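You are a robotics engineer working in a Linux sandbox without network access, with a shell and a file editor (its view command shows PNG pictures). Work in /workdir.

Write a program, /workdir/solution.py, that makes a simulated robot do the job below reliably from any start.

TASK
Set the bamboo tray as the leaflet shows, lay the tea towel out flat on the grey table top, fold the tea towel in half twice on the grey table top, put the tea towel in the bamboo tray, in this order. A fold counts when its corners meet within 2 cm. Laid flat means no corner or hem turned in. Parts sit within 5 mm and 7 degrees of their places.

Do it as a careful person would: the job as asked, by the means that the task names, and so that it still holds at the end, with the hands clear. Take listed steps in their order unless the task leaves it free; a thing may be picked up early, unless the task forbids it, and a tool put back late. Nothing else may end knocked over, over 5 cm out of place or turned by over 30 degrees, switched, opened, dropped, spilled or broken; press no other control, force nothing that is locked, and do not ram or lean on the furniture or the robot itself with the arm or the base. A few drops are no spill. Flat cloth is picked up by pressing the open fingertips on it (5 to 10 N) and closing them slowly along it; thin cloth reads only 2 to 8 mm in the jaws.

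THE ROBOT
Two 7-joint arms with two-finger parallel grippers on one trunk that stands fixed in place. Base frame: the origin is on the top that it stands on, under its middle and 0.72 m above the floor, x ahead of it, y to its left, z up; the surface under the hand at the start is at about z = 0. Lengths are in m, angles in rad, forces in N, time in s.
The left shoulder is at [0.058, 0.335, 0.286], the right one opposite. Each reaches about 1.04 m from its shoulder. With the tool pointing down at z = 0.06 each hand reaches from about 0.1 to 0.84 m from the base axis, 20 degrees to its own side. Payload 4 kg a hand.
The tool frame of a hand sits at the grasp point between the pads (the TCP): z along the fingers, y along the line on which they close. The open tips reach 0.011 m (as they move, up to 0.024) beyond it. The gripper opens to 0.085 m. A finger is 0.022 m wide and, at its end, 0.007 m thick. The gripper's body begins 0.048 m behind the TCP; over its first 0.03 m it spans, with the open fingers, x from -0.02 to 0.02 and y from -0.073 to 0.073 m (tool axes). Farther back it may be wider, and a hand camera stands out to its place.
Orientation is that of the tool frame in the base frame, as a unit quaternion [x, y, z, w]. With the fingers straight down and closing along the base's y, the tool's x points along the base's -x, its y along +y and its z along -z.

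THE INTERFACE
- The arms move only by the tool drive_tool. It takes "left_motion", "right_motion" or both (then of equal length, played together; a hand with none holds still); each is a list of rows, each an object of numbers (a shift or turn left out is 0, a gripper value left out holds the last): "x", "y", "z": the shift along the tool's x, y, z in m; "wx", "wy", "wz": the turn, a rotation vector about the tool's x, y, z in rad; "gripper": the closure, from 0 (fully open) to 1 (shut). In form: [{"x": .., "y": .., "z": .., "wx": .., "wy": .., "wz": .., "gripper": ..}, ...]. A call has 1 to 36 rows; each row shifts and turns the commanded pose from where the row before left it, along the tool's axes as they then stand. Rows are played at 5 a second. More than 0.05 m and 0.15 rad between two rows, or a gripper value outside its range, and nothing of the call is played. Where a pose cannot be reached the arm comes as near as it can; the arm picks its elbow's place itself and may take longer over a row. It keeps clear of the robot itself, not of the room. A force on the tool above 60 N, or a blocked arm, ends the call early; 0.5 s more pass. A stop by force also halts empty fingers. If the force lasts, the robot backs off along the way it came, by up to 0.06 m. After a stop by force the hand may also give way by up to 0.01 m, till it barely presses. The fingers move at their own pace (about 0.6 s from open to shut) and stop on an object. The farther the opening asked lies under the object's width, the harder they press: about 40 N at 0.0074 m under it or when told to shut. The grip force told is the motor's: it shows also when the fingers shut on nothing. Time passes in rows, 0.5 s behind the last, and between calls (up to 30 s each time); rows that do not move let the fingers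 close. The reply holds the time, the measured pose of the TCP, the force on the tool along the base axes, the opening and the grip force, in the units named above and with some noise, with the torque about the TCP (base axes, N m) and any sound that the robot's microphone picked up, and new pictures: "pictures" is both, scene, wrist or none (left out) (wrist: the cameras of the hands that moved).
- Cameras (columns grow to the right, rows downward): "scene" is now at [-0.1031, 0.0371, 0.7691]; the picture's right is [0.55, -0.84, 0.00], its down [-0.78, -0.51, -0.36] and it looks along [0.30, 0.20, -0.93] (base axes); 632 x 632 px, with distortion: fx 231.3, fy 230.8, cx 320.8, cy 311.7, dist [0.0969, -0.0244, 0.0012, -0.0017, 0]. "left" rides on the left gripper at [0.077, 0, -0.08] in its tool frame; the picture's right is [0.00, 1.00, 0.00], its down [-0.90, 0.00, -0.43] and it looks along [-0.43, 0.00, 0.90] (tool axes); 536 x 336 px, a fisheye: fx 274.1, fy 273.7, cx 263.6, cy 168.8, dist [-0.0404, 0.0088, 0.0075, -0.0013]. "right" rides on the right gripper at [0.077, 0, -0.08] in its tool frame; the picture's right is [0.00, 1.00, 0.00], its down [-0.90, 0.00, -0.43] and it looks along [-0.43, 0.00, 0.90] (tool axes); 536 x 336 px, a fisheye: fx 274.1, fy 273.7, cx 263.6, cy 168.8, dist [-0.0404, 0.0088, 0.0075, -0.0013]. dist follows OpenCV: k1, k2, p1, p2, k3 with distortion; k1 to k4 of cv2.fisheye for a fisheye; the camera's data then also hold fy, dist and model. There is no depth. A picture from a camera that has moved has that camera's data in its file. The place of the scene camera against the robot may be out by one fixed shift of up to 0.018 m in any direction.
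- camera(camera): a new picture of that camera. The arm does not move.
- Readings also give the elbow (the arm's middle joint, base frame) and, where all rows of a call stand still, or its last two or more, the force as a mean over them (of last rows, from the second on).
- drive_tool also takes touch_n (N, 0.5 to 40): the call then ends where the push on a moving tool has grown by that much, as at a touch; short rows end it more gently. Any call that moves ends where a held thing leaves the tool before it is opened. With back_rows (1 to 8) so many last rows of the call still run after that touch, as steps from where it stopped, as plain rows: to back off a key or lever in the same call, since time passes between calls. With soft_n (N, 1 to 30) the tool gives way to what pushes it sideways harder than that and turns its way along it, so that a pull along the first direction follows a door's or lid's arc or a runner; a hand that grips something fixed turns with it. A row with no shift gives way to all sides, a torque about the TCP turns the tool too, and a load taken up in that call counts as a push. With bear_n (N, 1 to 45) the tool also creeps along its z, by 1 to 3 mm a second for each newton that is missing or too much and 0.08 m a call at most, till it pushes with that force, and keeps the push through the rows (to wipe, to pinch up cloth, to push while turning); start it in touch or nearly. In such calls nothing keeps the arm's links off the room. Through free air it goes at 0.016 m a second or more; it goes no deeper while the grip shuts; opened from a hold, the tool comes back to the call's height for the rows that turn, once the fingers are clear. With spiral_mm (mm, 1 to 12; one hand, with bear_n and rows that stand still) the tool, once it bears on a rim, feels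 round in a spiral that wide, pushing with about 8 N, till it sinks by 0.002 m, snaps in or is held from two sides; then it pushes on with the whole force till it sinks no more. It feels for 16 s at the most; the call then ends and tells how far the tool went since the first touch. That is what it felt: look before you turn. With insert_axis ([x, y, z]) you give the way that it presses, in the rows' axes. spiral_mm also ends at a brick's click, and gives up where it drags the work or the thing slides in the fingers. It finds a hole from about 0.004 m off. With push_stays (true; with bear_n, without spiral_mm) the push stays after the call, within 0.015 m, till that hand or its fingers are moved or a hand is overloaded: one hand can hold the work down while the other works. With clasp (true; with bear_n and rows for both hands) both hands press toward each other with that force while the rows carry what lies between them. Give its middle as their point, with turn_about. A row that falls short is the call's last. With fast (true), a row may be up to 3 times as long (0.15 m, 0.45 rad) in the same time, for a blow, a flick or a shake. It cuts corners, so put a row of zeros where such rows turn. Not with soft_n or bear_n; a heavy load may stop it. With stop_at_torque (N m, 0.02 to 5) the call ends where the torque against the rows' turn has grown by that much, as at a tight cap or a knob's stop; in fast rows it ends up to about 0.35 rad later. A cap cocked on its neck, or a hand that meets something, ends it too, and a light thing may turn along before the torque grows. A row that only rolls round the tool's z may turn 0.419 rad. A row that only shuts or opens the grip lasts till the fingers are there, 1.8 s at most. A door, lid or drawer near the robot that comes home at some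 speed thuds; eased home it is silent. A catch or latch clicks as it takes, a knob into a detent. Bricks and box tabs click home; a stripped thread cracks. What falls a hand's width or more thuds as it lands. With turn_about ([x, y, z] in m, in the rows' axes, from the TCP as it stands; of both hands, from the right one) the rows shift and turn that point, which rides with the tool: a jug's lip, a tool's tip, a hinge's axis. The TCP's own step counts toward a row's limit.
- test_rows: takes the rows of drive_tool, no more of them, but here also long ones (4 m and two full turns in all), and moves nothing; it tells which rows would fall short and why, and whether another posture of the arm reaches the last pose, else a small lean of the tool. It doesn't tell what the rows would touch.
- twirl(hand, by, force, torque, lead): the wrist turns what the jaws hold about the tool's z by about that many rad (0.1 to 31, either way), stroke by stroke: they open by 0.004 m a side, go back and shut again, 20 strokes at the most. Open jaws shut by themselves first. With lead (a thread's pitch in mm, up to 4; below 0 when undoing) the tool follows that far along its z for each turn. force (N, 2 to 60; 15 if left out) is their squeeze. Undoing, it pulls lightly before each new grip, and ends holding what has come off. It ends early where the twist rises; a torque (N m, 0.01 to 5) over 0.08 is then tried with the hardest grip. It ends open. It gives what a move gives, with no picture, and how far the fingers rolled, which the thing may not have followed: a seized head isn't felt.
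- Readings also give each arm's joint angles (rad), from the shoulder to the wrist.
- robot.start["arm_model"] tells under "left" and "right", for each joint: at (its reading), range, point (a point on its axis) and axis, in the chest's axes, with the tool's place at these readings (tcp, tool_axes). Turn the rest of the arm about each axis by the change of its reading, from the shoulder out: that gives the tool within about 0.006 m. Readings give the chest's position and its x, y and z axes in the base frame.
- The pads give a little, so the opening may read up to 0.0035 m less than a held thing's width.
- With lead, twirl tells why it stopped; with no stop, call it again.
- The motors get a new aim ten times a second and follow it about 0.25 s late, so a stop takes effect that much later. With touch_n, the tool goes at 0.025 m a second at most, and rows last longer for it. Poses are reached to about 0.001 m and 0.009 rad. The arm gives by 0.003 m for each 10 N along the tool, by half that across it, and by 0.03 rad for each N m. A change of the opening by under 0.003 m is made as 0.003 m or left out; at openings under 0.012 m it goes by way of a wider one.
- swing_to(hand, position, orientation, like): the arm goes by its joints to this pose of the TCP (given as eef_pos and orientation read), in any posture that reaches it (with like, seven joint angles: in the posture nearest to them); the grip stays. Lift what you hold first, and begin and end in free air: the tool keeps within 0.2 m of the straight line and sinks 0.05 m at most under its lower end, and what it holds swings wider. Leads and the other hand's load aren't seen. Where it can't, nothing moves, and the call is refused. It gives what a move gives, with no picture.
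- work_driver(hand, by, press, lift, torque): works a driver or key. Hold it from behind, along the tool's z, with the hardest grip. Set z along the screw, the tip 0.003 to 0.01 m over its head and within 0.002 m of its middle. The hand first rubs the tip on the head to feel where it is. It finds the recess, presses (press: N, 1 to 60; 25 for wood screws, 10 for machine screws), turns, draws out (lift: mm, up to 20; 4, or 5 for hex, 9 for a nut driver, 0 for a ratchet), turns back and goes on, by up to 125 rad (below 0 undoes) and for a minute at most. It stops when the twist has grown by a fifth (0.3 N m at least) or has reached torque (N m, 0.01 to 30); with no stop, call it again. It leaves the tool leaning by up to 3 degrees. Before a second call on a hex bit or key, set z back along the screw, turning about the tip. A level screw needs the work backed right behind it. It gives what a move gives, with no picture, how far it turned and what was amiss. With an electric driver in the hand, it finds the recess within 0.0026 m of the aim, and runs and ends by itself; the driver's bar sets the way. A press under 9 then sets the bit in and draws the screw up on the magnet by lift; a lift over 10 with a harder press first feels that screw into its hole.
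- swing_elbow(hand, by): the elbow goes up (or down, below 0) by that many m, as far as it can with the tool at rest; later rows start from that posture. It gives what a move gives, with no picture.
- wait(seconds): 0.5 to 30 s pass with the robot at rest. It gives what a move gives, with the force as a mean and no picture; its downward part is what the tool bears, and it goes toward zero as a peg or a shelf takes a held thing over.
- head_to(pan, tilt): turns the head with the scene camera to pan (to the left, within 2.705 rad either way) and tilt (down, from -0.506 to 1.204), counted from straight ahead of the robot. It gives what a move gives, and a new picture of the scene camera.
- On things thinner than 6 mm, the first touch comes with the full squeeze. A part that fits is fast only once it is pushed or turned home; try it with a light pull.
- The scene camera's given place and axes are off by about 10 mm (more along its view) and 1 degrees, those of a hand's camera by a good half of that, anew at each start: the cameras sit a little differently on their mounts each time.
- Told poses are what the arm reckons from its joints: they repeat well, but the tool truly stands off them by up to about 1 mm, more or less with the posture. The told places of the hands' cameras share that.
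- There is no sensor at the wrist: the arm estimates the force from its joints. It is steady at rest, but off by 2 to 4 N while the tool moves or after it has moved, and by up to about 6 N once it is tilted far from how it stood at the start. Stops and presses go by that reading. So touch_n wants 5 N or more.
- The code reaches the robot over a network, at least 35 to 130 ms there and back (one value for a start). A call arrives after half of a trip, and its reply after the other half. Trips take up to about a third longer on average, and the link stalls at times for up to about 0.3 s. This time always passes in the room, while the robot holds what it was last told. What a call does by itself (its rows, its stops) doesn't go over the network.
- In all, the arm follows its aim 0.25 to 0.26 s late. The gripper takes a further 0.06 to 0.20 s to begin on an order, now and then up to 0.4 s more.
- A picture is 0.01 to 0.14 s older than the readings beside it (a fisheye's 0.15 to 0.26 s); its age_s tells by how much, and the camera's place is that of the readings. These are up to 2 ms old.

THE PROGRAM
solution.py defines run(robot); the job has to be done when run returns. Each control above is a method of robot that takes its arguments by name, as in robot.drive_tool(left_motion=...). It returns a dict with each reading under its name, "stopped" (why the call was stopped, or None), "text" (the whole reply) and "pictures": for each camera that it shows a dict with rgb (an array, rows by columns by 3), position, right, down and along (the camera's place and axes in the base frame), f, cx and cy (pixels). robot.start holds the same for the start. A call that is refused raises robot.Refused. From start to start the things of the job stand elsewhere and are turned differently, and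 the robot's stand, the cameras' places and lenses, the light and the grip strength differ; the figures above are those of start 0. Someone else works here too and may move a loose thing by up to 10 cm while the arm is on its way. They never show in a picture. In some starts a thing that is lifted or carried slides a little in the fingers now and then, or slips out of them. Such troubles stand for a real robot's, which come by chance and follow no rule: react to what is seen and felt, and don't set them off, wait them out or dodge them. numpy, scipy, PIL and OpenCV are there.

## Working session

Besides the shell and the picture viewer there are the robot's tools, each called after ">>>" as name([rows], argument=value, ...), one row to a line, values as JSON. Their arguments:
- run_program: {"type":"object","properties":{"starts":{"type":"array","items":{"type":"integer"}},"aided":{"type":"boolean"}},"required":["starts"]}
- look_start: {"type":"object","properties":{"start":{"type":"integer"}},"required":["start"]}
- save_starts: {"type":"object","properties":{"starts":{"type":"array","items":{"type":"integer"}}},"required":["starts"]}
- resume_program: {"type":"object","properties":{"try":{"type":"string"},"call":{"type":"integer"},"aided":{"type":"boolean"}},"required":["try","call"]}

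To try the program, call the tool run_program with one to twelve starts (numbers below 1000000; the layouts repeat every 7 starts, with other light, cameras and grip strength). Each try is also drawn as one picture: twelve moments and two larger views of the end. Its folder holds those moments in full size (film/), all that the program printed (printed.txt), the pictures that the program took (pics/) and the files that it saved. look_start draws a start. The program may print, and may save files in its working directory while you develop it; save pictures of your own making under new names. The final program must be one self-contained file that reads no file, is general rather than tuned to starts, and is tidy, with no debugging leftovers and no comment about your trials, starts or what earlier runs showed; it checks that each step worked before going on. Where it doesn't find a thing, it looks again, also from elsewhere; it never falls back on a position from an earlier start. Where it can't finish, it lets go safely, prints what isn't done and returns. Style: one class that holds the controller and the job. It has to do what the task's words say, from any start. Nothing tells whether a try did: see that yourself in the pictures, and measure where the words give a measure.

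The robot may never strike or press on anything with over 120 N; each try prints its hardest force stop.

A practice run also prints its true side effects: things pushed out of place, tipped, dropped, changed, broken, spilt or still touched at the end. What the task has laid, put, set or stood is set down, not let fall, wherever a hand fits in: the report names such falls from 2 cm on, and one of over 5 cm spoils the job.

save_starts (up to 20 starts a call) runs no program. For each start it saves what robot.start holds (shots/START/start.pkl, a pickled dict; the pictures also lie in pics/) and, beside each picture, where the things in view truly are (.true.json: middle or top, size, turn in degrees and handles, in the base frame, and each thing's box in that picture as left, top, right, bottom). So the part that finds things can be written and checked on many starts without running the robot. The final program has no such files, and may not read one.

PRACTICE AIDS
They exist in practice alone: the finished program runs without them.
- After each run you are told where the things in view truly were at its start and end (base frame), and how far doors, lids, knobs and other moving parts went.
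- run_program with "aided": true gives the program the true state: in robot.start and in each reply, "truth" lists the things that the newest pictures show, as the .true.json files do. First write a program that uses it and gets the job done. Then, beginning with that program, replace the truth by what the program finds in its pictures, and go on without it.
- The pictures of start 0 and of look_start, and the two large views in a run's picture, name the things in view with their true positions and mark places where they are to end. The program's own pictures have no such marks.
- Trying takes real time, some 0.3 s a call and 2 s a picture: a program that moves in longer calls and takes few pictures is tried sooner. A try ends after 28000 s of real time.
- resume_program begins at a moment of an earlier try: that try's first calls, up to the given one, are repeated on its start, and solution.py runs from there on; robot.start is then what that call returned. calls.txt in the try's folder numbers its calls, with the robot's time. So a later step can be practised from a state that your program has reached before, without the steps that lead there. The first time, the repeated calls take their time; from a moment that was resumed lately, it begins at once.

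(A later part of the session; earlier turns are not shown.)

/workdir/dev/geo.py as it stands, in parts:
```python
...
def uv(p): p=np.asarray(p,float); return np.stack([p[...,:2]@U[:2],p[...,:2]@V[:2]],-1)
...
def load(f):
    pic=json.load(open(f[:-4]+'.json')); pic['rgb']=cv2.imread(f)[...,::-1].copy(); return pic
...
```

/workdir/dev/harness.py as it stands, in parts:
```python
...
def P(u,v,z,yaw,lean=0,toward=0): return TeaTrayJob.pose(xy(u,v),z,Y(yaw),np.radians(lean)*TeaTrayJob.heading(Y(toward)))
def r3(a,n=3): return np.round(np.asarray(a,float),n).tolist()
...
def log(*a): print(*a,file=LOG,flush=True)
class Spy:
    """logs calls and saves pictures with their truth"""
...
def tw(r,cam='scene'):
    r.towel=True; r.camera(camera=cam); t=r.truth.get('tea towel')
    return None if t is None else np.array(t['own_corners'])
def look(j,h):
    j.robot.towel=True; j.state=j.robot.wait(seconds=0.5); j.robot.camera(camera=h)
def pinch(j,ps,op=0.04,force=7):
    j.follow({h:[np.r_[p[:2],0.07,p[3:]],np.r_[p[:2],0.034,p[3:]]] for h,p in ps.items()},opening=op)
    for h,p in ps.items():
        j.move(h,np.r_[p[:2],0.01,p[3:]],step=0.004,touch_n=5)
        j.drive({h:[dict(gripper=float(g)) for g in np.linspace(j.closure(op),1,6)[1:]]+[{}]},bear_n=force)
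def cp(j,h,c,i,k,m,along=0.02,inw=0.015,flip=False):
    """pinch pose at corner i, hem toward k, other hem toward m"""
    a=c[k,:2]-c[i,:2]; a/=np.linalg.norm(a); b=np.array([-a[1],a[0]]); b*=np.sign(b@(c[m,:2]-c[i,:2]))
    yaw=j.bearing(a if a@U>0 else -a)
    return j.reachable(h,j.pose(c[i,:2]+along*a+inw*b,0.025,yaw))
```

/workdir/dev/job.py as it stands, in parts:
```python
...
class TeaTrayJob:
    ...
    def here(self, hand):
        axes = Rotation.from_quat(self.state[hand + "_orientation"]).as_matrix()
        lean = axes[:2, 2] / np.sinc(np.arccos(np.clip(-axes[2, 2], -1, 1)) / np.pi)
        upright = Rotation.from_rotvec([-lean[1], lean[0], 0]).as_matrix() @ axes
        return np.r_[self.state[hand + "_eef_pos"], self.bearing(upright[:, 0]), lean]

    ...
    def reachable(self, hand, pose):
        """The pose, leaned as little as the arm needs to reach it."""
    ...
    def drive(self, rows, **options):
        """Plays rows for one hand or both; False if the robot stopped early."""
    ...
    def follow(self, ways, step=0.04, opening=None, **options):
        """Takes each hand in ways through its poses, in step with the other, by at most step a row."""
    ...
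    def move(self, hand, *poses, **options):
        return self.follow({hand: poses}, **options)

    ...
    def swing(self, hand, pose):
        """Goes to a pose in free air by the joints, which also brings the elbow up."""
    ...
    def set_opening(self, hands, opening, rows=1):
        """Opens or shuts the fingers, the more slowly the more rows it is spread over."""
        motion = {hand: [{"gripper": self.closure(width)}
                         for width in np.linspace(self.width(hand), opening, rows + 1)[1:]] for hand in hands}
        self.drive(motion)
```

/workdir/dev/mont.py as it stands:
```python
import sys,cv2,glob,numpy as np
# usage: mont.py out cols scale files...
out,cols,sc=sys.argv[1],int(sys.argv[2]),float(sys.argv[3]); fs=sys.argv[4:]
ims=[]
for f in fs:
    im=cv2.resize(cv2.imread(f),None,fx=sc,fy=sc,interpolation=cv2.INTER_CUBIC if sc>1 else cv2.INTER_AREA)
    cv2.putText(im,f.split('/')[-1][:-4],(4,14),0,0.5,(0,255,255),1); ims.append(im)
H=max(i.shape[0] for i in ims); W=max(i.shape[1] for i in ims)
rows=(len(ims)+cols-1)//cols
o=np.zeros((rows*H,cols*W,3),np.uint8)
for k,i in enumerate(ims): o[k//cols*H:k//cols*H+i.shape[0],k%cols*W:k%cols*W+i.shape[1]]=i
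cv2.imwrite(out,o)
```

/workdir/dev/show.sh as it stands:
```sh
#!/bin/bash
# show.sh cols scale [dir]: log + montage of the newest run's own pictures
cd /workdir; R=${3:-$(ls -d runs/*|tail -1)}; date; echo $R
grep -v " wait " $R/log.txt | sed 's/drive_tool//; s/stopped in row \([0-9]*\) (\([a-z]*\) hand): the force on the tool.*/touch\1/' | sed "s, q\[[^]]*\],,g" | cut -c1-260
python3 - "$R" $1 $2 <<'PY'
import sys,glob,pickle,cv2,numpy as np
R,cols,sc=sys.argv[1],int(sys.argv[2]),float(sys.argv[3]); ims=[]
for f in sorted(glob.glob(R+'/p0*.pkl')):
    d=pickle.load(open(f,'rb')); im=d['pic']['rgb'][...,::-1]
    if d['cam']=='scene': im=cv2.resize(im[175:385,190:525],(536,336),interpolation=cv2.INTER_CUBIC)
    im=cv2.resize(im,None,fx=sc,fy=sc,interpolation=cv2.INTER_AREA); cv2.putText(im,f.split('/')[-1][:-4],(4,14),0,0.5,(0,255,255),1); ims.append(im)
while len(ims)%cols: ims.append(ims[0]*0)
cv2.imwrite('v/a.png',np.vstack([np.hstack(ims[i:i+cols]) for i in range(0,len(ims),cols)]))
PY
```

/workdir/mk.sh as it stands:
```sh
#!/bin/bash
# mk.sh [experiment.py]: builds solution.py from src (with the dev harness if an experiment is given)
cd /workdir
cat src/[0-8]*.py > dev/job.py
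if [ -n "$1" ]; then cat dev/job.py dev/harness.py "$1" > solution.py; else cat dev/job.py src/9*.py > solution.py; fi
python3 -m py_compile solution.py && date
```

View /workdir/v/a.png

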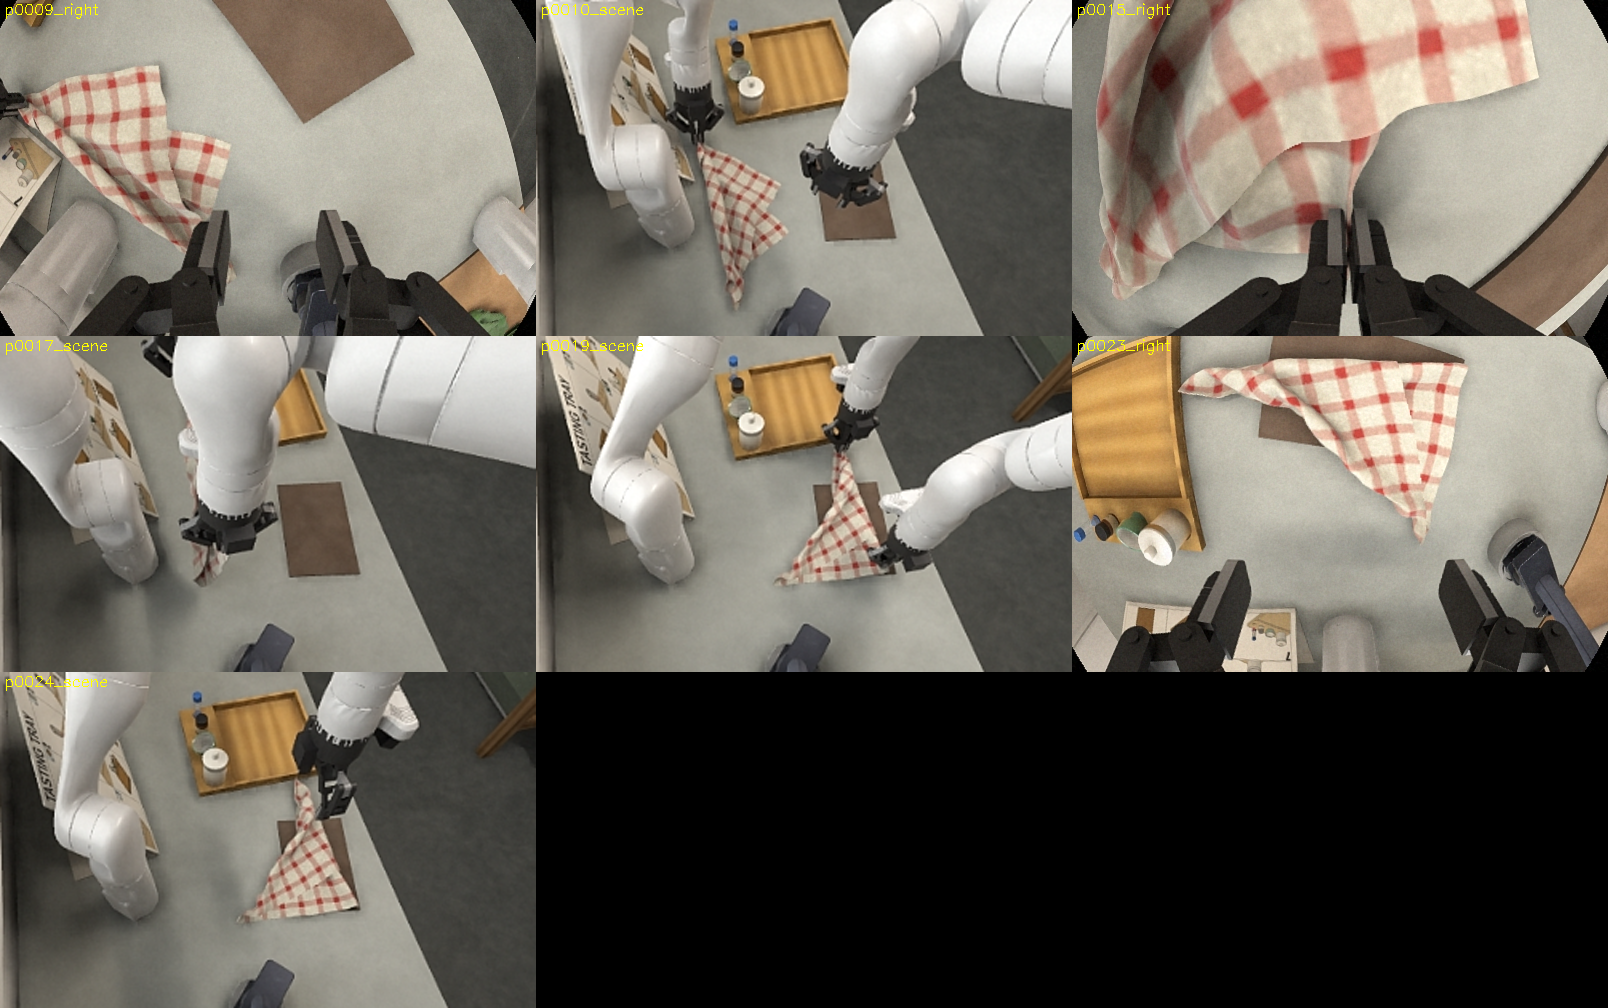

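View /workdir/start0/pics/000_scene.png

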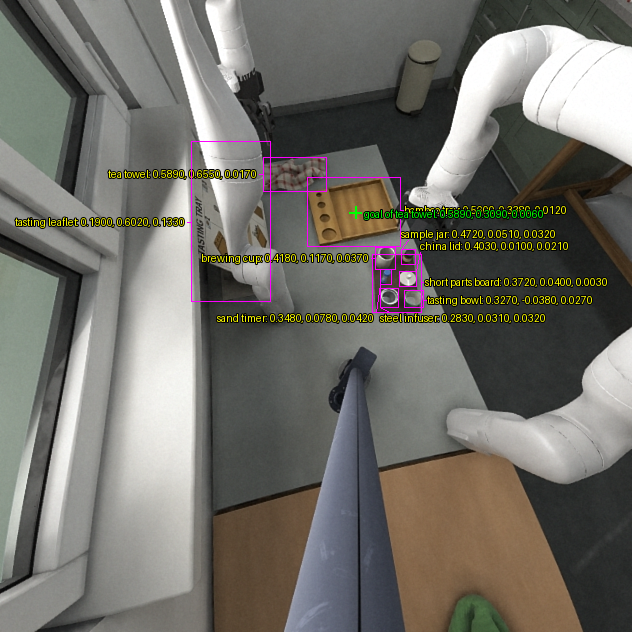

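```bash
cd /workdir && python3 dev/mont.py v/b.png 3 0.8 runs/012_start5/film/0{0,2,4,5,6,8}*.png && python3 -c "
from PIL import Image; print(Image.open('runs/012_start5/film/05_236s.png').size)"
```

```text
(640, 400)
```

View /workdir/v/b.png

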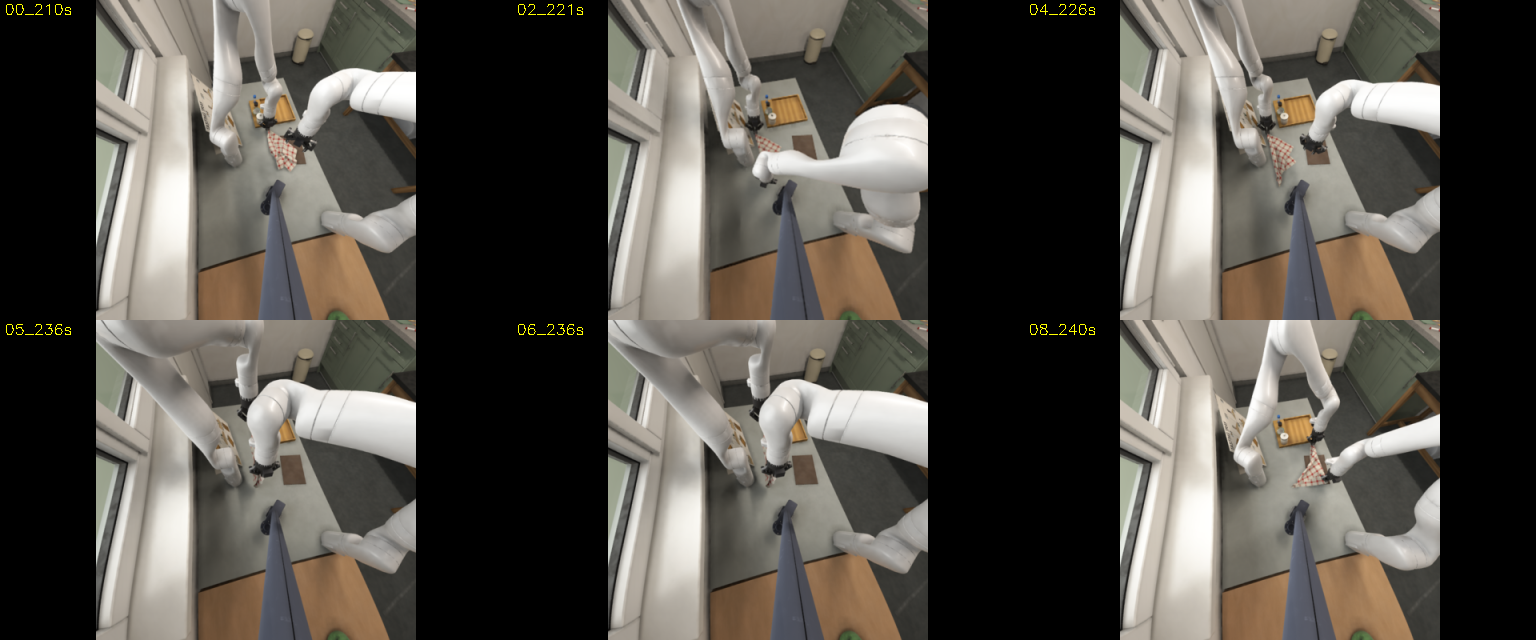

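```bash
cd /workdir && cat > dev/e4.py <<'EOF'
def run(robot):
    r=Spy(robot); j=r.job=TeaTrayJob(r); L='left'; R='right'
    j.set_opening([L],0.04)
    j.move(L,P(0.47,0.1,0.1,0,15,160),P(0.4,-0.08,0.16,-30))
    look(j,L); c=tw(r)
    pinch(j,{L:cp(j,L,c,3,0,2)})
    look(j,L)
    j.follow({R:[P(0.12,0.05,0.08,-20),P(0.16,-0.03,0.3,0)],L:[P(0.38,-0.05,0.1,-20),P(0.46,-0.03,0.3,0)]})
    j.state=r.wait(seconds=1); tw(r)
    j.follow({L:[P(0.46,-0.02,0.22,0),P(0.46,-0.14,0.08,0),P(0.46,-0.25,0.038,0)],R:[P(0.16,-0.02,0.22,0),P(0.16,-0.14,0.08,0),P(0.16,-0.25,0.038,0)]},step=0.03)
    tw(r)
    j.set_opening([L,R],0.04)
    j.follow({L:[P(0.46,-0.26,0.1,0),P(0.55,-0.15,0.25,-170)],R:[P(0.16,-0.26,0.1,0),P(0.15,-0.15,0.25,0)]},opening=0.085)
    look(j,R); look(j,L); tw(r)
EOF
./mk.sh dev/e4.py
```

```text
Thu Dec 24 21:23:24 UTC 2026
```

>>> resume_program(try="012_start5", call=158, aided=true)

```text
start 5: the program ran to its end; ended at 253 s after 22 calls; force stops 0; side effects: none; picture: runs/013_start5/film.png
truly, at the start (base frame, m): brewing cup middle [0.388, 0.118, 0.037], turned 35.0 degrees; steel infuser middle [0.258, 0.025, 0.032], turned 35.0 degrees; china lid middle [0.379, 0.01, 0.021], turned 35.0 degrees; tasting bowl middle [0.306, -0.042, 0.027], turned 35.0 degrees; sample jar middle [0.446, 0.054, 0.032], turned 35.0 degrees; sand timer middle [0.32, 0.075, 0.042], turned 35.0 degrees; tea towel middle [0.588, 0.655, 0.017], its own corners [[0.648, 0.542, 0.001], [0.746, 0.611, 0.001], [0.558, 0.821, 0.001], [0.446, 0.727, 0.001]], 43% lying open; grey table top top [0.235, 0.289, 0.0], turned -135.0 degrees; bamboo tray top [0.589, 0.309, 0.006], turned 45.0 degrees; tasting leaflet middle [0.223, 0.575, 0.133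], turned 53.0 degrees; short parts board middle [0.346, 0.039, 0.003], turned 35.0 degrees; bamboo tray middle [0.56, 0.338, 0.012], turned 45.0 degrees
truly, at the end (base frame, m): brewing cup middle [0.414, 0.354, 0.037], turned 81.0 degrees; steel infuser middle [0.415, 0.353, 0.052], turned 76.0 degrees; china lid middle [0.414, 0.354, 0.086], turned 80.0 degrees; tasting bowl middle [0.465, 0.411, 0.032], turned -8.0 degrees; sample jar middle [0.516, 0.457, 0.032], turned 79.0 degrees; sand timer middle [0.554, 0.494, 0.042], turned 35.0 degrees; tea towel middle [0.326, 0.113, 0.008], its own corners [[0.277, -0.081, 0.007], [0.189, 0.042, 0.001], [0.333, 0.321, 0.017], [0.523, 0.139, 0.001]], 79% lying open; grey table top top [0.235, 0.289, 0.0], turned -135.0 degrees; bamboo tray top [0.589, 0.309, 0.006], turned 45.0 degrees; bamboo tray middle [0.56, 0.338, 0.012], turned 45.0 degrees; short parts board middle [0.346, 0.039, 0.003], turned 35.0 degrees; tasting leaflet middle [0.223, 0.575, 0.133], turned 53.0 degrees
```

```bash
cd /workdir && ./dev/show.sh 3 1
```

```text
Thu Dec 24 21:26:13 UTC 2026
runs/013_start5
1  t222/4  l[0.4712, 0.0996, 0.0346] w0.0405 F[1.2, 0.1, 0.7] 
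2  t225/14  l[0.4002, -0.0791, 0.1594] w0.0405 F[-1.8, -0.4, -0.1] 
4 camera left towel [[0.079, 0.095, 0.003], [0.206, -0.054, 0.001], [0.465, 0.116, 0.031], [0.322, -0.066, 0.005]] 0.46 0.033
5 camera scene towel [[0.079, 0.095, 0.003], [0.206, -0.054, 0.001], [0.465, 0.116, 0.031], [0.322, -0.066, 0.005]] 0.46 0.033
6  t229/29  l[0.3145, -0.0435, 0.0352] w0.0405 F[-0.4, -0.9, 0.3] 
7  t230/34 {'touch_n': 5} l[0.3135, -0.0438, 0.0253] w0.0405 F[-1.7, -1.9, 0.3] touch5
8  t233/45 {'bear_n': 7} l[0.3142, -0.0427, 0.0253] w0.002 F[-0.8, -2.1, 6.3] 
10 camera left towel [[0.079, 0.095, 0.004], [0.206, -0.054, 0.001], [0.465, 0.115, 0.032], [0.325, -0.047, 0.001]] 0.45 0.033
11  t237/59  l[0.4559, -0.0288, 0.2974] w0.002 F[-6.7, -6.6, 0.1] r[0.1647, -0.0316, 0.3021] w0.0033 F[5.3, 6.9, -0.7] 
13 camera scene towel [[0.144, -0.041, 0.271], [0.153, -0.016, 0.091], [0.452, -0.005, 0.032], [0.469, -0.029, 0.273]] 0.14 0.294
14  t242/77  l[0.4588, -0.2512, 0.0386] w0.002 F[-9.3, -8.9, 0.3] r[0.1621, -0.247, 0.0387] w0.0033 F[9.0, 9.1, 0.1] 
15 camera scene towel [[0.143, -0.232, 0.013], [0.163, -0.104, 0.001], [0.462, -0.008, 0.017], [0.472, -0.252, 0.015]] 0.74 0.038
16  t244/85  l[0.4542, -0.2507, 0.0385] w0.04 F[-0.4, -0.1, 1.2] r[0.1673, -0.2473, 0.0426] w0.04 F[-0.5, 1.0, 0.2] 
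17  t250/88  l[0.558, -0.1488, 0.2533] w0.0851 F[0.1, -0.7, -0.2] r[0.1457, -0.1496, 0.2429] w0.0851 F[-0.8, 0.5, -1.6] 
19 camera right towel [[0.139, -0.253, 0.007], [0.163, -0.104, 0.001], [0.462, -0.008, 0.017], [0.468, -0.272, 0.001]] 0.79 0.037
21 camera left towel [[0.139, -0.253, 0.007], [0.163, -0.104, 0.001], [0.462, -0.008, 0.017], [0.468, -0.272, 0.001]] 0.79 0.037
22 camera scene towel [[0.139, -0.253, 0.007], [0.163, -0.104, 0.001], [0.462, -0.008, 0.017], [0.468, -0.272, 0.001]] 0.79 0.037
```

View /workdir/v/a.png

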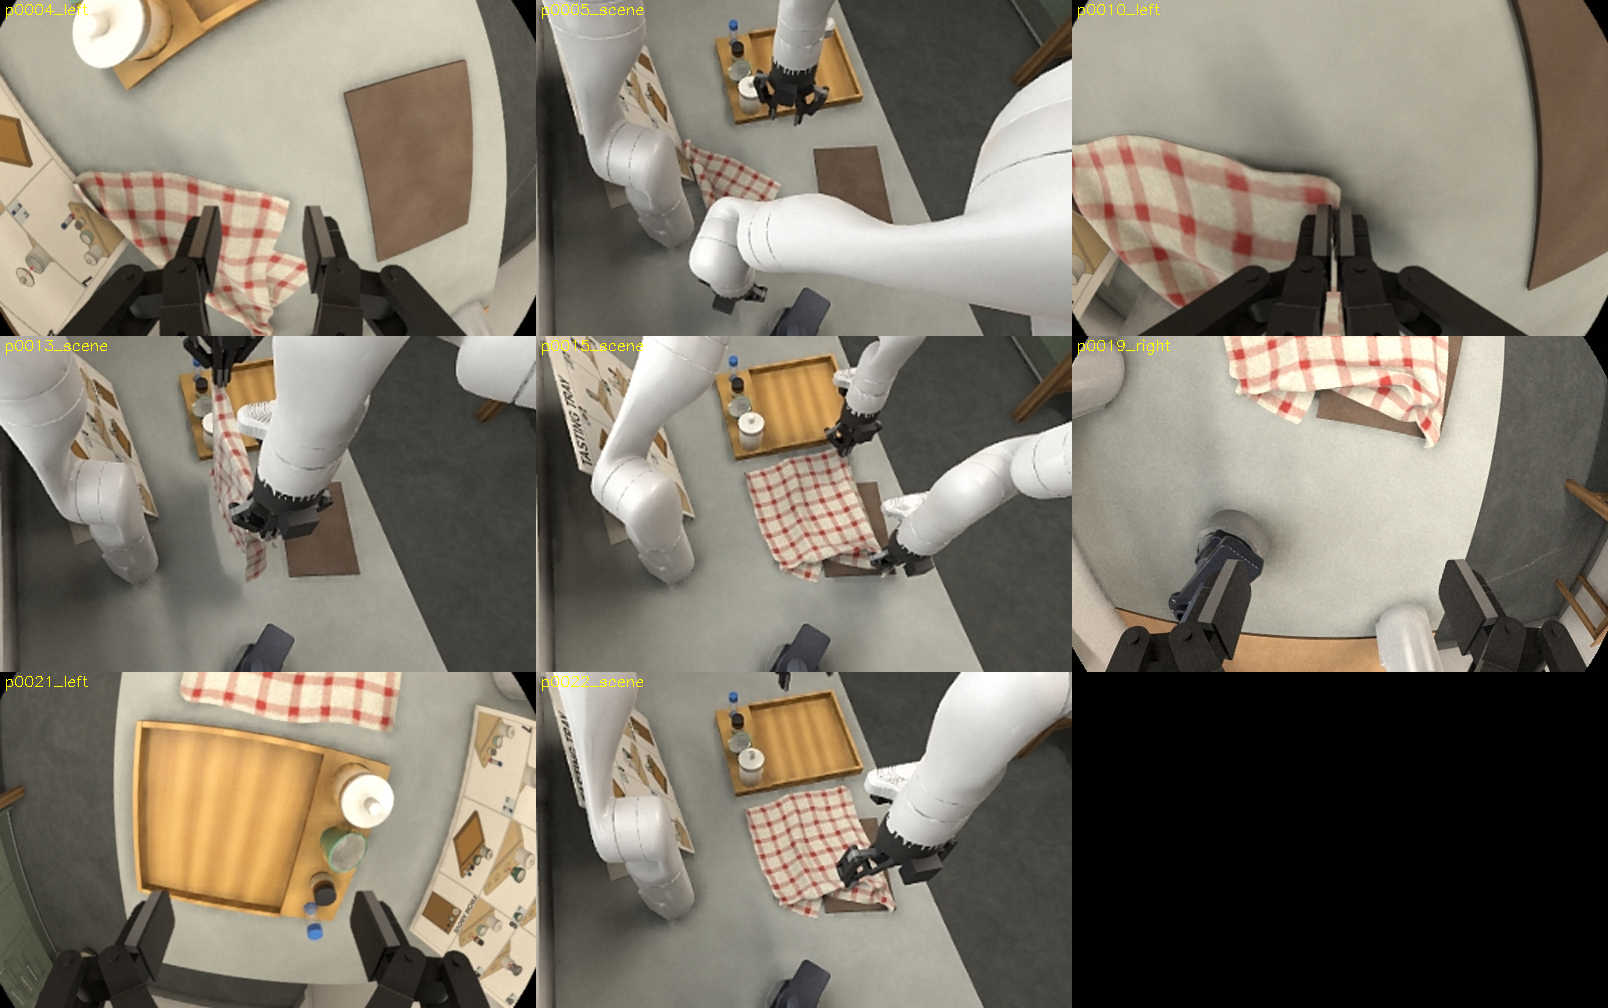

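```bash
cd /workdir && tail -2 runs/013_start5/calls.txt && cat > dev/e5.py <<'EOF'
def run(robot):
    r=Spy(robot); j=r.job=TeaTrayJob(r); L='left'; R='right'
    j.follow({L:[P(0.5,-0.05,0.12,-170)],R:[P(0.12,-0.17,0.1,0)]})
    look(j,L); look(j,R); c=tw(r)
    j.follow({L:[P(0.46,-0.05,0.14,-170)],R:[P(0.16,-0.15,0.1,0)]})
    pinch(j,{L:j.reachable(L,P(0.443,-0.022,0,-178)),R:P(0.185,-0.115,0,20)})
    look(j,L); look(j,R)
    j.follow({R:[P(0.17,-0.14,0.12,10),P(0.16,-0.2,0.3,0)],L:[P(0.45,-0.08,0.12,-178),P(0.45,-0.2,0.3,-178)]})
    j.state=r.wait(seconds=1); tw(r)
    j.follow({L:[P(0.46,-0.18,0.24,-178),P(0.46,-0.04,0.08,-178),P(0.46,0.1,0.036,-178,12,160)],R:[P(0.17,-0.18,0.24,0),P(0.17,-0.04,0.08,0),P(0.17,0.1,0.036,0)]},step=0.03)
    tw(r)
    j.set_opening([L,R],0.04)
    j.follow({L:[P(0.46,0.1,0.08,-178,12,160),P(0.5,-0.03,0.22,-170)],R:[P(0.17,0.09,0.07,0),P(0.15,-0.05,0.22,0)]},opening=0.085)
    look(j,R); look(j,L); tw(r)
EOF
./mk.sh dev/e5.py
```

```text
179 252.4 s camera
180 252.6 s camera
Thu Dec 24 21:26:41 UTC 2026
```

>>> resume_program(try="013_start5", call=180, aided=true)

```text
start 5: the program ran to its end; ended at 288 s after 28 calls; force stops 0; side effects: none; picture: runs/014_start5/film.png
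truly, at the start (base frame, m): brewing cup middle [0.388, 0.118, 0.037], turned 35.0 degrees; steel infuser middle [0.258, 0.025, 0.032], turned 35.0 degrees; china lid middle [0.379, 0.01, 0.021], turned 35.0 degrees; tasting bowl middle [0.306, -0.042, 0.027], turned 35.0 degrees; sample jar middle [0.446, 0.054, 0.032], turned 35.0 degrees; sand timer middle [0.32, 0.075, 0.042], turned 35.0 degrees; tea towel middle [0.588, 0.655, 0.017], its own corners [[0.648, 0.542, 0.001], [0.746, 0.611, 0.001], [0.558, 0.821, 0.001], [0.446, 0.727, 0.001]], 43% lying open; grey table top top [0.235, 0.289, 0.0], turned -135.0 degrees; bamboo tray top [0.589, 0.309, 0.006], turned 45.0 degrees; tasting leaflet middle [0.223, 0.575, 0.133], turned 53.0 degrees; short parts board middle [0.346, 0.039, 0.003], turned 35.0 degrees; bamboo tray middle [0.56, 0.338, 0.012], turned 45.0 degrees
truly, at the end (base frame, m): brewing cup middle [0.414, 0.354, 0.037], turned 81.0 degrees; steel infuser middle [0.415, 0.353, 0.052], turned 76.0 degrees; china lid middle [0.414, 0.354, 0.086], turned 80.0 degrees; tasting bowl middle [0.465, 0.411, 0.032], turned -8.0 degrees; sample jar middle [0.516, 0.457, 0.032], turned 79.0 degrees; sand timer middle [0.554, 0.494, 0.042], turned 35.0 degrees; tea towel middle [0.226, 0.206, 0.005], its own corners [[0.156, -0.003, 0.001], [0.037, 0.155, 0.016], [0.261, 0.415, 0.014], [0.433, 0.209, 0.001]], 87% lying open; grey table top top [0.235, 0.289, 0.0], turned -135.0 degrees; bamboo tray top [0.589, 0.309, 0.006], turned 45.0 degrees; bamboo tray middle [0.56, 0.338, 0.012], turned 45.0 degrees; short parts board middle [0.336, 0.041, 0.003], turned 34.0 degrees; tasting leaflet middle [0.223, 0.575, 0.133], turned 53.0 degrees
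```

```bash
cd /workdir && ./dev/show.sh 3 1
```

```text
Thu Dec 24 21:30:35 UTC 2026
runs/014_start5
1  t254/3  l[0.4998, -0.0486, 0.1208] w0.0851 F[-1.2, -0.6, -2.4] r[0.1202, -0.1704, 0.1003] w0.0851 F[-0.6, 0.4, 0.3] 
3 camera left towel [[0.139, -0.253, 0.007], [0.163, -0.104, 0.001], [0.462, -0.008, 0.017], [0.468, -0.272, 0.001]] 0.79 0.037
5 camera right towel [[0.139, -0.253, 0.007], [0.163, -0.104, 0.001], [0.462, -0.008, 0.017], [0.468, -0.272, 0.001]] 0.79 0.037
6 camera scene towel [[0.139, -0.253, 0.007], [0.163, -0.104, 0.001], [0.462, -0.008, 0.017], [0.468, -0.272, 0.001]] 0.79 0.037
7  t258/9  l[0.4605, -0.0503, 0.1398] w0.0851 F[0.1, -0.9, -1.5] r[0.1609, -0.1495, 0.0998] w0.0851 F[-1.0, -1.4, -0.6] 
8  t259/11  l[0.4417, -0.0216, 0.0345] w0.0405 F[-2.1, -0.6, 1.6] r[0.1843, -0.1155, 0.0345] w0.0396 F[0.5, 0.0, 0.2] 
9  t261/15 {'touch_n': 5} l[0.4423, -0.0218, 0.024] w0.0405 F[-1.0, -0.7, 0.4] touch5
10  t268/35 {'bear_n': 7} l[0.4429, -0.0214, 0.0256] w0.002 F[-1.2, -0.5, 6.3] 
11  t269/38 {'touch_n': 5} r[0.1853, -0.1151, 0.0281] w0.0396 F[-1.2, 0.3, 0.3] touch4
12  t271/46 {'bear_n': 7} r[0.1856, -0.1146, 0.0298] w0.0011 F[-1.8, -0.2, 5.0] 
14 camera left towel [[0.132, -0.243, 0.012], [0.157, -0.099, 0.001], [0.464, -0.021, 0.009], [0.467, -0.269, 0.001]] 0.8 0.036
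16 camera right towel [[0.132, -0.243, 0.012], [0.157, -0.099, 0.001], [0.464, -0.021, 0.009], [0.467, -0.269, 0.001]] 0.8 0.036
17  t276/66  l[0.4493, -0.2004, 0.2997] w0.002 F[-0.8, 0.0, -1.5] r[0.1597, -0.2005, 0.297] w0.0009 F[0.5, -1.5, -1.2] 
19 camera scene towel [[0.122, -0.159, 0.062], [0.139, -0.18, 0.256], [0.47, -0.2, 0.283], [0.454, -0.195, 0.011]] 0.2 0.29
20  t282/86  l[0.4595, 0.101, 0.0359] w0.002 F[0.9, -0.1, -0.4] r[0.1696, 0.1003, 0.0353] w0.0009 F[-0.1, -0.1, 0.9] 
21 camera scene towel [[0.107, -0.11, 0.001], [0.144, 0.083, 0.001], [0.477, 0.103, 0.016], [0.455, -0.158, 0.001]] 0.85 0.036
22  t283/91  l[0.4591, 0.1002, 0.0367] w0.04 F[0.3, -0.3, -0.3] r[0.1698, 0.1, 0.0354] w0.0396 F[-0.2, 0.0, 0.8] 
23  t286/96  l[0.5003, -0.0295, 0.2199] w0.0851 F[-0.4, -1.2, -0.3] r[0.1498, -0.05, 0.22] w0.0851 F[0.4, 0.3, -0.2] 
25 camera right towel [[0.108, -0.112, 0.001], [0.136, 0.083, 0.016], [0.478, 0.109, 0.014], [0.454, -0.158, 0.001]] 0.87 0.043
27 camera left towel [[0.108, -0.112, 0.001], [0.136, 0.083, 0.016], [0.478, 0.109, 0.014], [0.454, -0.158, 0.001]] 0.87 0.043
28 camera scene towel [[0.108, -0.112, 0.001], [0.136, 0.083, 0.016], [0.478, 0.109, 0.014], [0.454, -0.158, 0.001]] 0.87 0.043
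```

View /workdir/v/a.png

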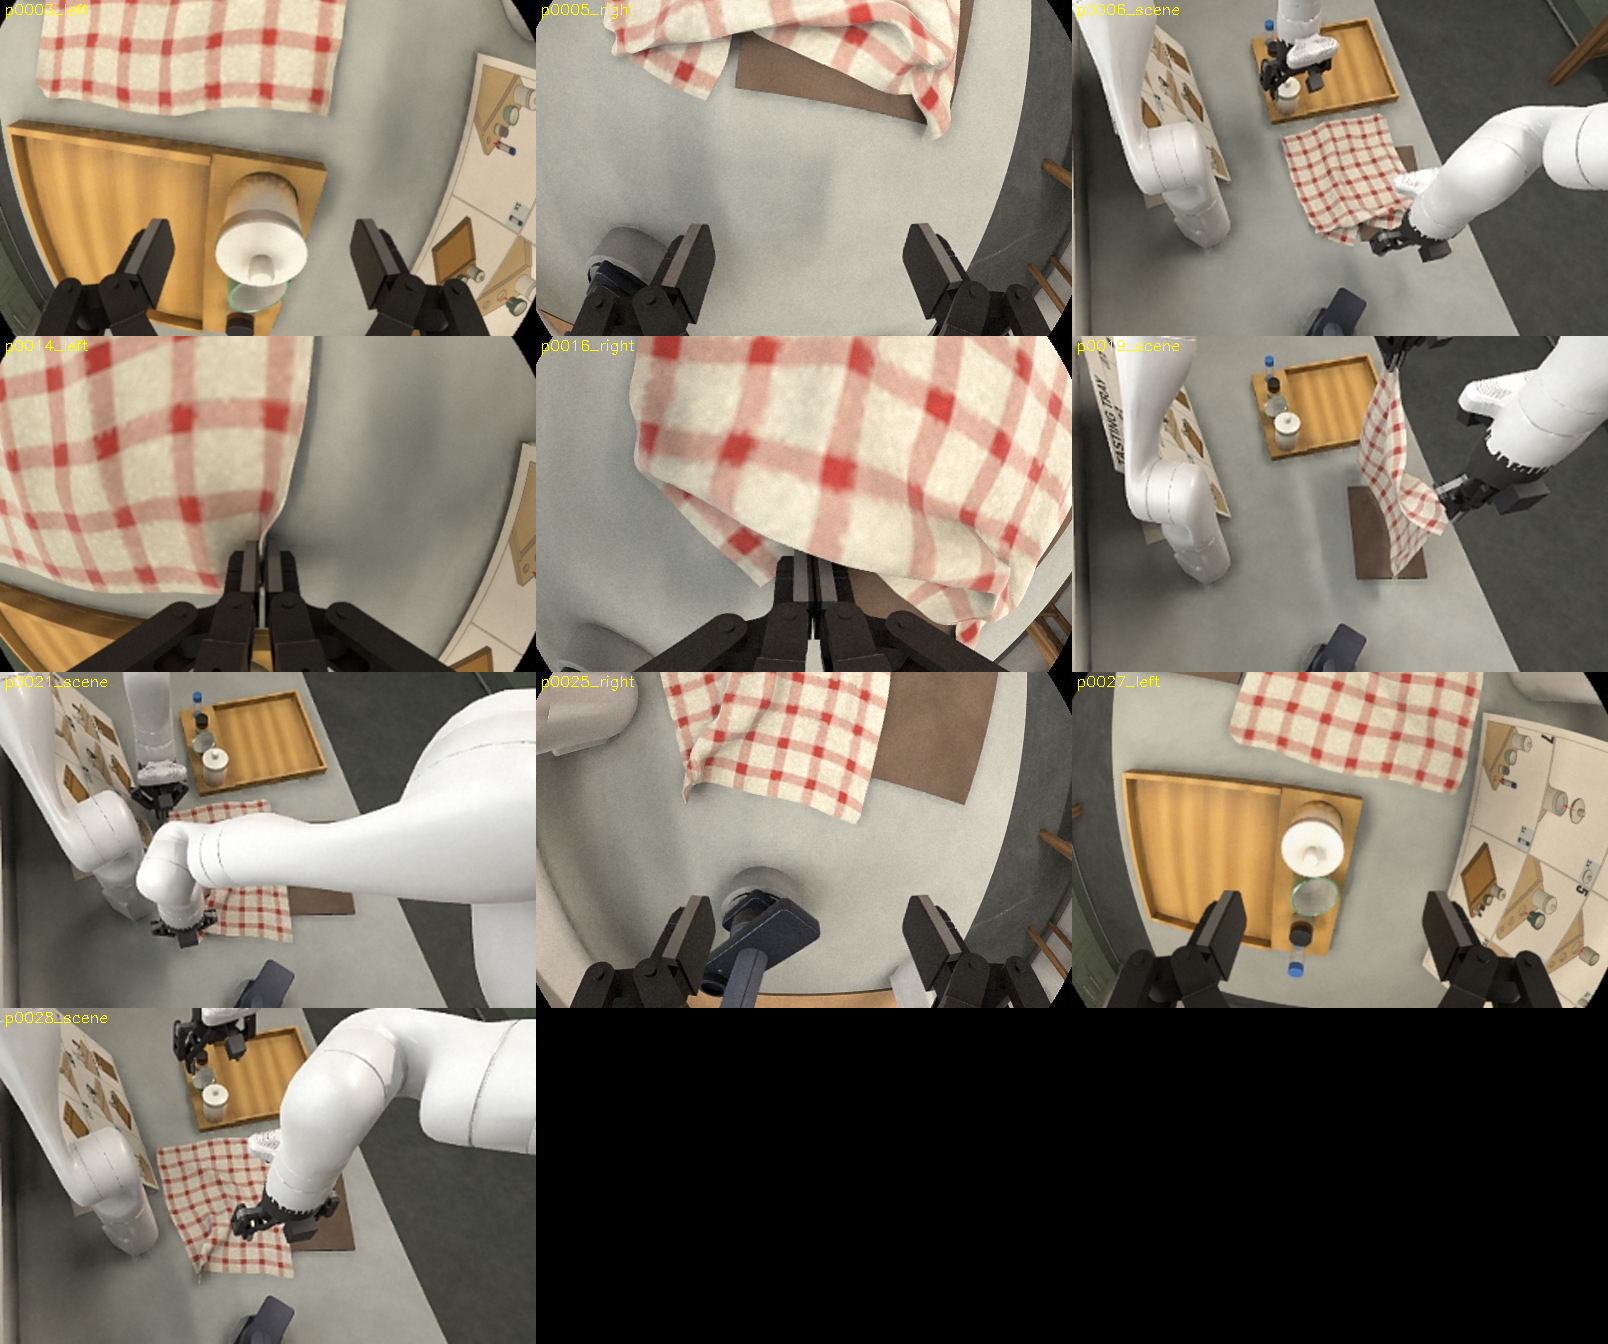

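```bash
cd /workdir && cat > dev/lay.py <<'EOF'
import sys,glob,json; sys.path.insert(0,'dev')
from geo import *
for s in range(7):
    T={}
    for f in glob.glob(f'shots/{s}/**/*.true.json',recursive=True):
        d=json.load(open(f)); d=d if isinstance(d,list) else d.get('things',d)
        for t in d: T[t['name']+('top' if 'top' in t else '')]=t
    if s==0:
        for k,t in T.items(): print(k,t)
    o=''
    for n in ('short parts board','tasting leaflet'):
        t=T[n]; c=np.array(t.get('centre',t.get('middle'))); a=np.radians(t['turn_deg'] if 'turn_deg' in t else t['yaw_deg']); sz=t['size']
        R=np.array([[np.cos(a),-np.sin(a)],[np.sin(a),np.cos(a)]])
        o+=str(np.round(uv(c[:2]+(np.array([[1,1],[-1,1],[-1,-1],[1,-1]])*np.array(sz[:2])/2)@R.T),3).tolist())+'  '
    print(s,o)
EOF
python3 dev/lay.py
```

```text
brewing cup {'name': 'brewing cup', 'centre': [0.418, 0.117, 0.037], 'size': [0.056, 0.056, 0.062], 'yaw': 32.0, 'tilt': 0, 'foot_top_z': [0.006, 0.068], 'box': [-24, 106, 16, 149]}
steel infuser {'name': 'steel infuser', 'centre': [0.283, 0.031, 0.032], 'size': [0.058, 0.057, 0.052], 'yaw': 32.0, 'tilt': 0, 'foot_top_z': [0.006, 0.058], 'box': [-31, 49, -15, 78]}
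china lid {'name': 'china lid', 'centre': [0.403, 0.01, 0.021], 'size': [0.058, 0.058, 0.029], 'yaw': 32.0, 'tilt': 0, 'foot_top_z': [0.006, 0.035], 'box': [-29, 105, -13, 133]}
tasting bowl {'name': 'tasting bowl', 'centre': [0.327, -0.038, 0.027], 'size': [0.058, 0.057, 0.042], 'yaw': 32.0, 'tilt': 0, 'foot_top_z': [0.006, 0.048], 'box': [-34, 81, -27, 95]}
sample jar {'name': 'sample jar', 'centre': [0.472, 0.051, 0.032], 'size': [0.032, 0.032, 0.052], 'yaw': 32.0, 'tilt': 0, 'foot_top_z': [0.006, 0.058], 'box': [-22, 142, 2, 166]}
sand timer {'name': 'sand timer', 'centre': [0.348, 0.078, 0.042], 'size': [0.022, 0.022, 0.072], 'yaw': 32.0, 'tilt': 0, 'foot_top_z': [0.006, 0.078], 'box': [-35, 82, -4, 106]}
tea towel {'name': 'tea towel', 'centre': [0.589, 0.655, 0.017], 'corners': [[0.747, 0.611, 0.001], [0.558, 0.821, 0.001], [0.441, 0.725, 0.016], [0.66, 0.538, 0.006]], 'top_z': 0.054, 'own_corners': [[0.648, 0.542, 0.001], [0.747, 0.611, 0.001], [0.558, 0.821, 0.001], [0.446, 0.727, 0.001]], 'lies_open': 0.43, 'box': [217, 121, 389, 280]}
grey table toptop {'name': 'grey table top', 'top': [0.235, 0.288, 0.0], 'size': [1.22, 0.79], 'yaw': -135.0}
bamboo traytop {'name': 'bamboo tray', 'top': [0.589, 0.309, 0.006], 'size': [0.24, 0.218], 'yaw': 45.0}
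short parts board {'name': 'short parts board', 'centre': [0.372, 0.04, 0.003], 'size': [0.23, 0.15, 0.006], 'yaw': 32.0, 'tilt': 0, 'foot_top_z': [0.0, 0.006], 'box': [-40, 6, 48, 165]}
tasting leaflet {'name': 'tasting leaflet', 'centre': [0.19, 0.602, 0.133], 'size': [0.42, 0.193, 0.265], 'yaw': 45.0, 'tilt': 0, 'foot_top_z': [0.0, 0.265], 'box': [27, -106, 565, 128]}
bamboo tray {'name': 'bamboo tray', 'centre': [0.56, 0.338, 0.012], 'size': [0.26, 0.32, 0.024], 'yaw': 45.0, 'tilt': 0, 'foot_top_z': [0.0, 0.024], 'box': [35, 53, 217, 288]}Traceback (most recent call last):
  File "/workdir/dev/lay.py", line 12, in <module>
    t=T[n]; c=np.array(t.get('centre',t.get('middle'))); a=np.radians(t['turn_deg'] if 'turn_deg' in t else t['yaw_deg']); sz=t['size']
                                                                                                            ~^^^^^^^^^^^
KeyError: 'yaw_deg'
```

```bash
cd /workdir && sed -i "s/t\['turn_deg'\] if 'turn_deg' in t else t\['yaw_deg'\]/t['yaw']/; s/if s==0:/if 0:/" dev/lay.py && python3 dev/lay.py
```

```text
0 [[0.42, -0.188], [0.196, -0.136], [0.162, -0.282], [0.387, -0.334]]  [[0.77, 0.388], [0.35, 0.388], [0.35, 0.195], [0.77, 0.195]]  
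1 [[0.405, -0.162], [0.176, -0.142], [0.162, -0.292], [0.392, -0.312]]  [[0.782, 0.353], [0.363, 0.346], [0.366, 0.153], [0.786, 0.16]]  
2 [[0.419, -0.169], [0.192, -0.134], [0.168, -0.282], [0.395, -0.318]]  [[0.772, 0.322], [0.354, 0.359], [0.337, 0.167], [0.755, 0.13]]  
3 [[0.375, -0.141], [0.146, -0.153], [0.154, -0.303], [0.383, -0.291]]  [[0.748, 0.418], [0.339, 0.323], [0.382, 0.135], [0.791, 0.23]]  
4 [[0.414, -0.17], [0.185, -0.15], [0.172, -0.299], [0.401, -0.319]]  [[0.788, 0.386], [0.369, 0.416], [0.356, 0.223], [0.775, 0.194]]  
5 [[0.399, -0.163], [0.172, -0.123], [0.146, -0.271], [0.372, -0.311]]  [[0.759, 0.374], [0.343, 0.315], [0.37, 0.124], [0.786, 0.183]]  
6 [[0.406, -0.177], [0.18, -0.134], [0.151, -0.281], [0.377, -0.325]]  [[0.788, 0.384], [0.368, 0.384], [0.368, 0.191], [0.788, 0.191]]  
```

```bash
cd /workdir && cat > dev/e6.py <<'EOF'
def run(robot):
    r=Spy(robot); j=r.job=TeaTrayJob(r); L='left'; R='right'
    def board():
        r.camera(camera='scene'); t=r.truth.get('short parts board'); log('board',t and (r3(uv(t['centre'])),t['yaw']-45))
    j.swing(R,P(0.3,-0.22,0.25,0)); look(j,R); board()
    j.move(R,P(0.345,-0.23,0.03,-10))
    j.move(R,P(0.345,-0.23,0.0,-10),step=0.004,touch_n=5)
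    z=j.here(R)[2]
    j.drive({R:[{},{}]},bear_n=12)
    j.move(R,P(0.06,-0.23,j.here(R)[2],0),step=0.02,bear_n=12)
    j.move(R,P(0.06,-0.23,0.06,0),P(0.1,-0.35,0.2,-45)); board()
    j.swing(R,P(0.02,-0.44,0.3,-45))
    j.move(L,P(0.85,0.08,0.2,90)); look(j,L)
    pinch(j,{L:P(0.955,0.166,0,90)})
    j.move(L,*[P(*a) for a in [(0.94,0.15,0.1,90),(0.89,0.08,0.3,60,25,0),(0.87,0,0.48,30,50,-15),(0.82,-0.18,0.49,0,50,-35),(0.4,-0.25,0.5,0,30,-70),(0.12,-0.28,0.48,20,25,-110)]])
    tw(r)
    j.move(L,P(0.3,-0.14,0.22,40),P(0.46,0.02,0.04,45,8,135),step=0.03)
    tw(r)
    j.swing(R,P(0.15,-0.25,0.22,0)); look(j,R)
EOF
./mk.sh dev/e6.py
```

```text
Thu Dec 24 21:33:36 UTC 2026
```

>>> resume_program(try="008_start5", call=140, aided=true)

```text
start 5: the program ran to its end; ended at 235 s after 25 calls; force stops 0; side effects: tea towel is still touched; picture: runs/015_start5/film.png
truly, at the start (base frame, m): brewing cup middle [0.388, 0.118, 0.037], turned 35.0 degrees; steel infuser middle [0.258, 0.025, 0.032], turned 35.0 degrees; china lid middle [0.379, 0.01, 0.021], turned 35.0 degrees; tasting bowl middle [0.306, -0.042, 0.027], turned 35.0 degrees; sample jar middle [0.446, 0.054, 0.032], turned 35.0 degrees; sand timer middle [0.32, 0.075, 0.042], turned 35.0 degrees; tea towel middle [0.588, 0.655, 0.017], its own corners [[0.648, 0.542, 0.001], [0.746, 0.611, 0.001], [0.558, 0.821, 0.001], [0.446, 0.727, 0.001]], 43% lying open; grey table top top [0.235, 0.289, 0.0], turned -135.0 degrees; bamboo tray top [0.589, 0.309, 0.006], turned 45.0 degrees; tasting leaflet middle [0.223, 0.575, 0.133], turned 53.0 degrees; short parts board middle [0.346, 0.039, 0.003], turned 35.0 degrees; bamboo tray middle [0.56, 0.338, 0.012], turned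 45.0 degrees
truly, at the end (base frame, m): brewing cup middle [0.414, 0.354, 0.037], turned 81.0 degrees; steel infuser middle [0.415, 0.353, 0.052], turned 76.0 degrees; china lid middle [0.414, 0.354, 0.086], turned 80.0 degrees; tasting bowl middle [0.465, 0.411, 0.032], turned -8.0 degrees; sample jar middle [0.516, 0.457, 0.032], turned 79.0 degrees; sand timer middle [0.554, 0.494, 0.042], turned 35.0 degrees; tea towel middle [0.321, 0.16, 0.013], its own corners [[0.308, 0.018, 0.001], [0.296, 0.023, 0.036], [0.307, 0.358, 0.015], [0.382, 0.159, 0.001]], 39% lying open; grey table top top [0.235, 0.289, 0.0], turned -135.0 degrees; bamboo tray top [0.589, 0.309, 0.006], turned 45.0 degrees; bamboo tray middle [0.56, 0.338, 0.012], turned 45.0 degrees; tasting leaflet middle [0.223, 0.575, 0.133], turned 53.0 degrees; short parts board middle [0.156, -0.168, 0.003], turned 45.0 degrees
```

```bash
cd /workdir && ./dev/show.sh 3 1
```

```text
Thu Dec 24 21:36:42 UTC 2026
runs/015_start5
1 swing_to t186/2  r[0.3005, -0.2195, 0.2504] w0.0851 F[-0.9, -0.5, 0.8] 
3 camera right towel [[0.841, -0.075, 0.001], [0.96, -0.095, 0.001], [0.975, 0.186, 0.001], [0.829, 0.199, 0.001]] 0.43 0.054
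4 camera scene towel [[0.841, -0.075, 0.001], [0.96, -0.095, 0.001], [0.975, 0.186, 0.001], [0.829, 0.199, 0.001]] 0.43 0.054
board ([0.272, -0.217], -10.0)
5  t189/5  r[0.3444, -0.2295, 0.0285] w0.0851 F[-1.3, -0.6, 0.4] 
6  t191/7 {'touch_n': 5} r[0.3442, -0.2297, 0.0165] w0.0851 F[-0.8, -1.3, 0.9] touch6
7  t192/8 {'bear_n': 12} r[0.3444, -0.2296, 0.0164] w0.0856 F[-3.7, -4.8, 13.1] 
8  t196/12 {'bear_n': 12} r[0.065, -0.2304, 0.0163] w0.086 F[4.8, 4.8, 11.9] 
9  t198/14  r[0.0973, -0.3506, 0.1949] w0.0851 F[-1.3, 1.1, -0.6] 
10 camera scene towel [[0.841, -0.075, 0.001], [0.96, -0.095, 0.001], [0.975, 0.186, 0.001], [0.829, 0.199, 0.001]] 0.43 0.054
board ([-0.008, -0.229], 0.0)
11 swing_to t200/19  r[0.0192, -0.44, 0.3] w0.0851 F[-0.4, 0.8, -0.9] 
12  t202/20  l[0.8499, 0.0809, 0.1999] w0.0464 F[-0.3, 0.0, 0.4] 
14 camera left towel [[0.841, -0.075, 0.001], [0.96, -0.095, 0.001], [0.975, 0.186, 0.001], [0.829, 0.199, 0.001]] 0.43 0.054
15  t206/25  l[0.9545, 0.1663, 0.0333] w0.0405 F[-2.0, -0.1, -1.2] 
16  t207/27 {'touch_n': 5} l[0.955, 0.1662, 0.0236] w0.0407 F[-1.1, -0.9, -0.1] touch5
17  t215/50 {'bear_n': 7} l[0.9565, 0.1664, 0.0253] w0.0055 F[-0.4, -0.7, 7.4] 
18  t224/72  l[0.1933, -0.2724, 0.487] w0.0024 F[-0.6, 1.0, -2.3] 
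19  t225/76  l[0.1239, -0.2809, 0.4822] w0.0024 F[0.1, 0.3, -0.2] 
20 camera scene towel [[0.148, -0.29, 0.072], [0.029, -0.316, 0.177], [0.139, -0.286, 0.456], [0.134, -0.306, 0.223]] 0.12 0.478
21  t231/96  l[0.4581, 0.0205, 0.0394] w0.0024 F[0.2, -0.6, 1.4] 
22 camera scene towel [[0.231, -0.205, 0.001], [0.226, -0.193, 0.036], [0.47, 0.036, 0.015], [0.383, -0.158, 0.001]] 0.39 0.039
23 swing_to t234/105  r[0.1501, -0.2498, 0.2192] w0.0851 F[0.0, -0.9, -1.0] 
25 camera right towel [[0.231, -0.205, 0.001], [0.226, -0.193, 0.036], [0.47, 0.036, 0.015], [0.383, -0.158, 0.001]] 0.39 0.039
```

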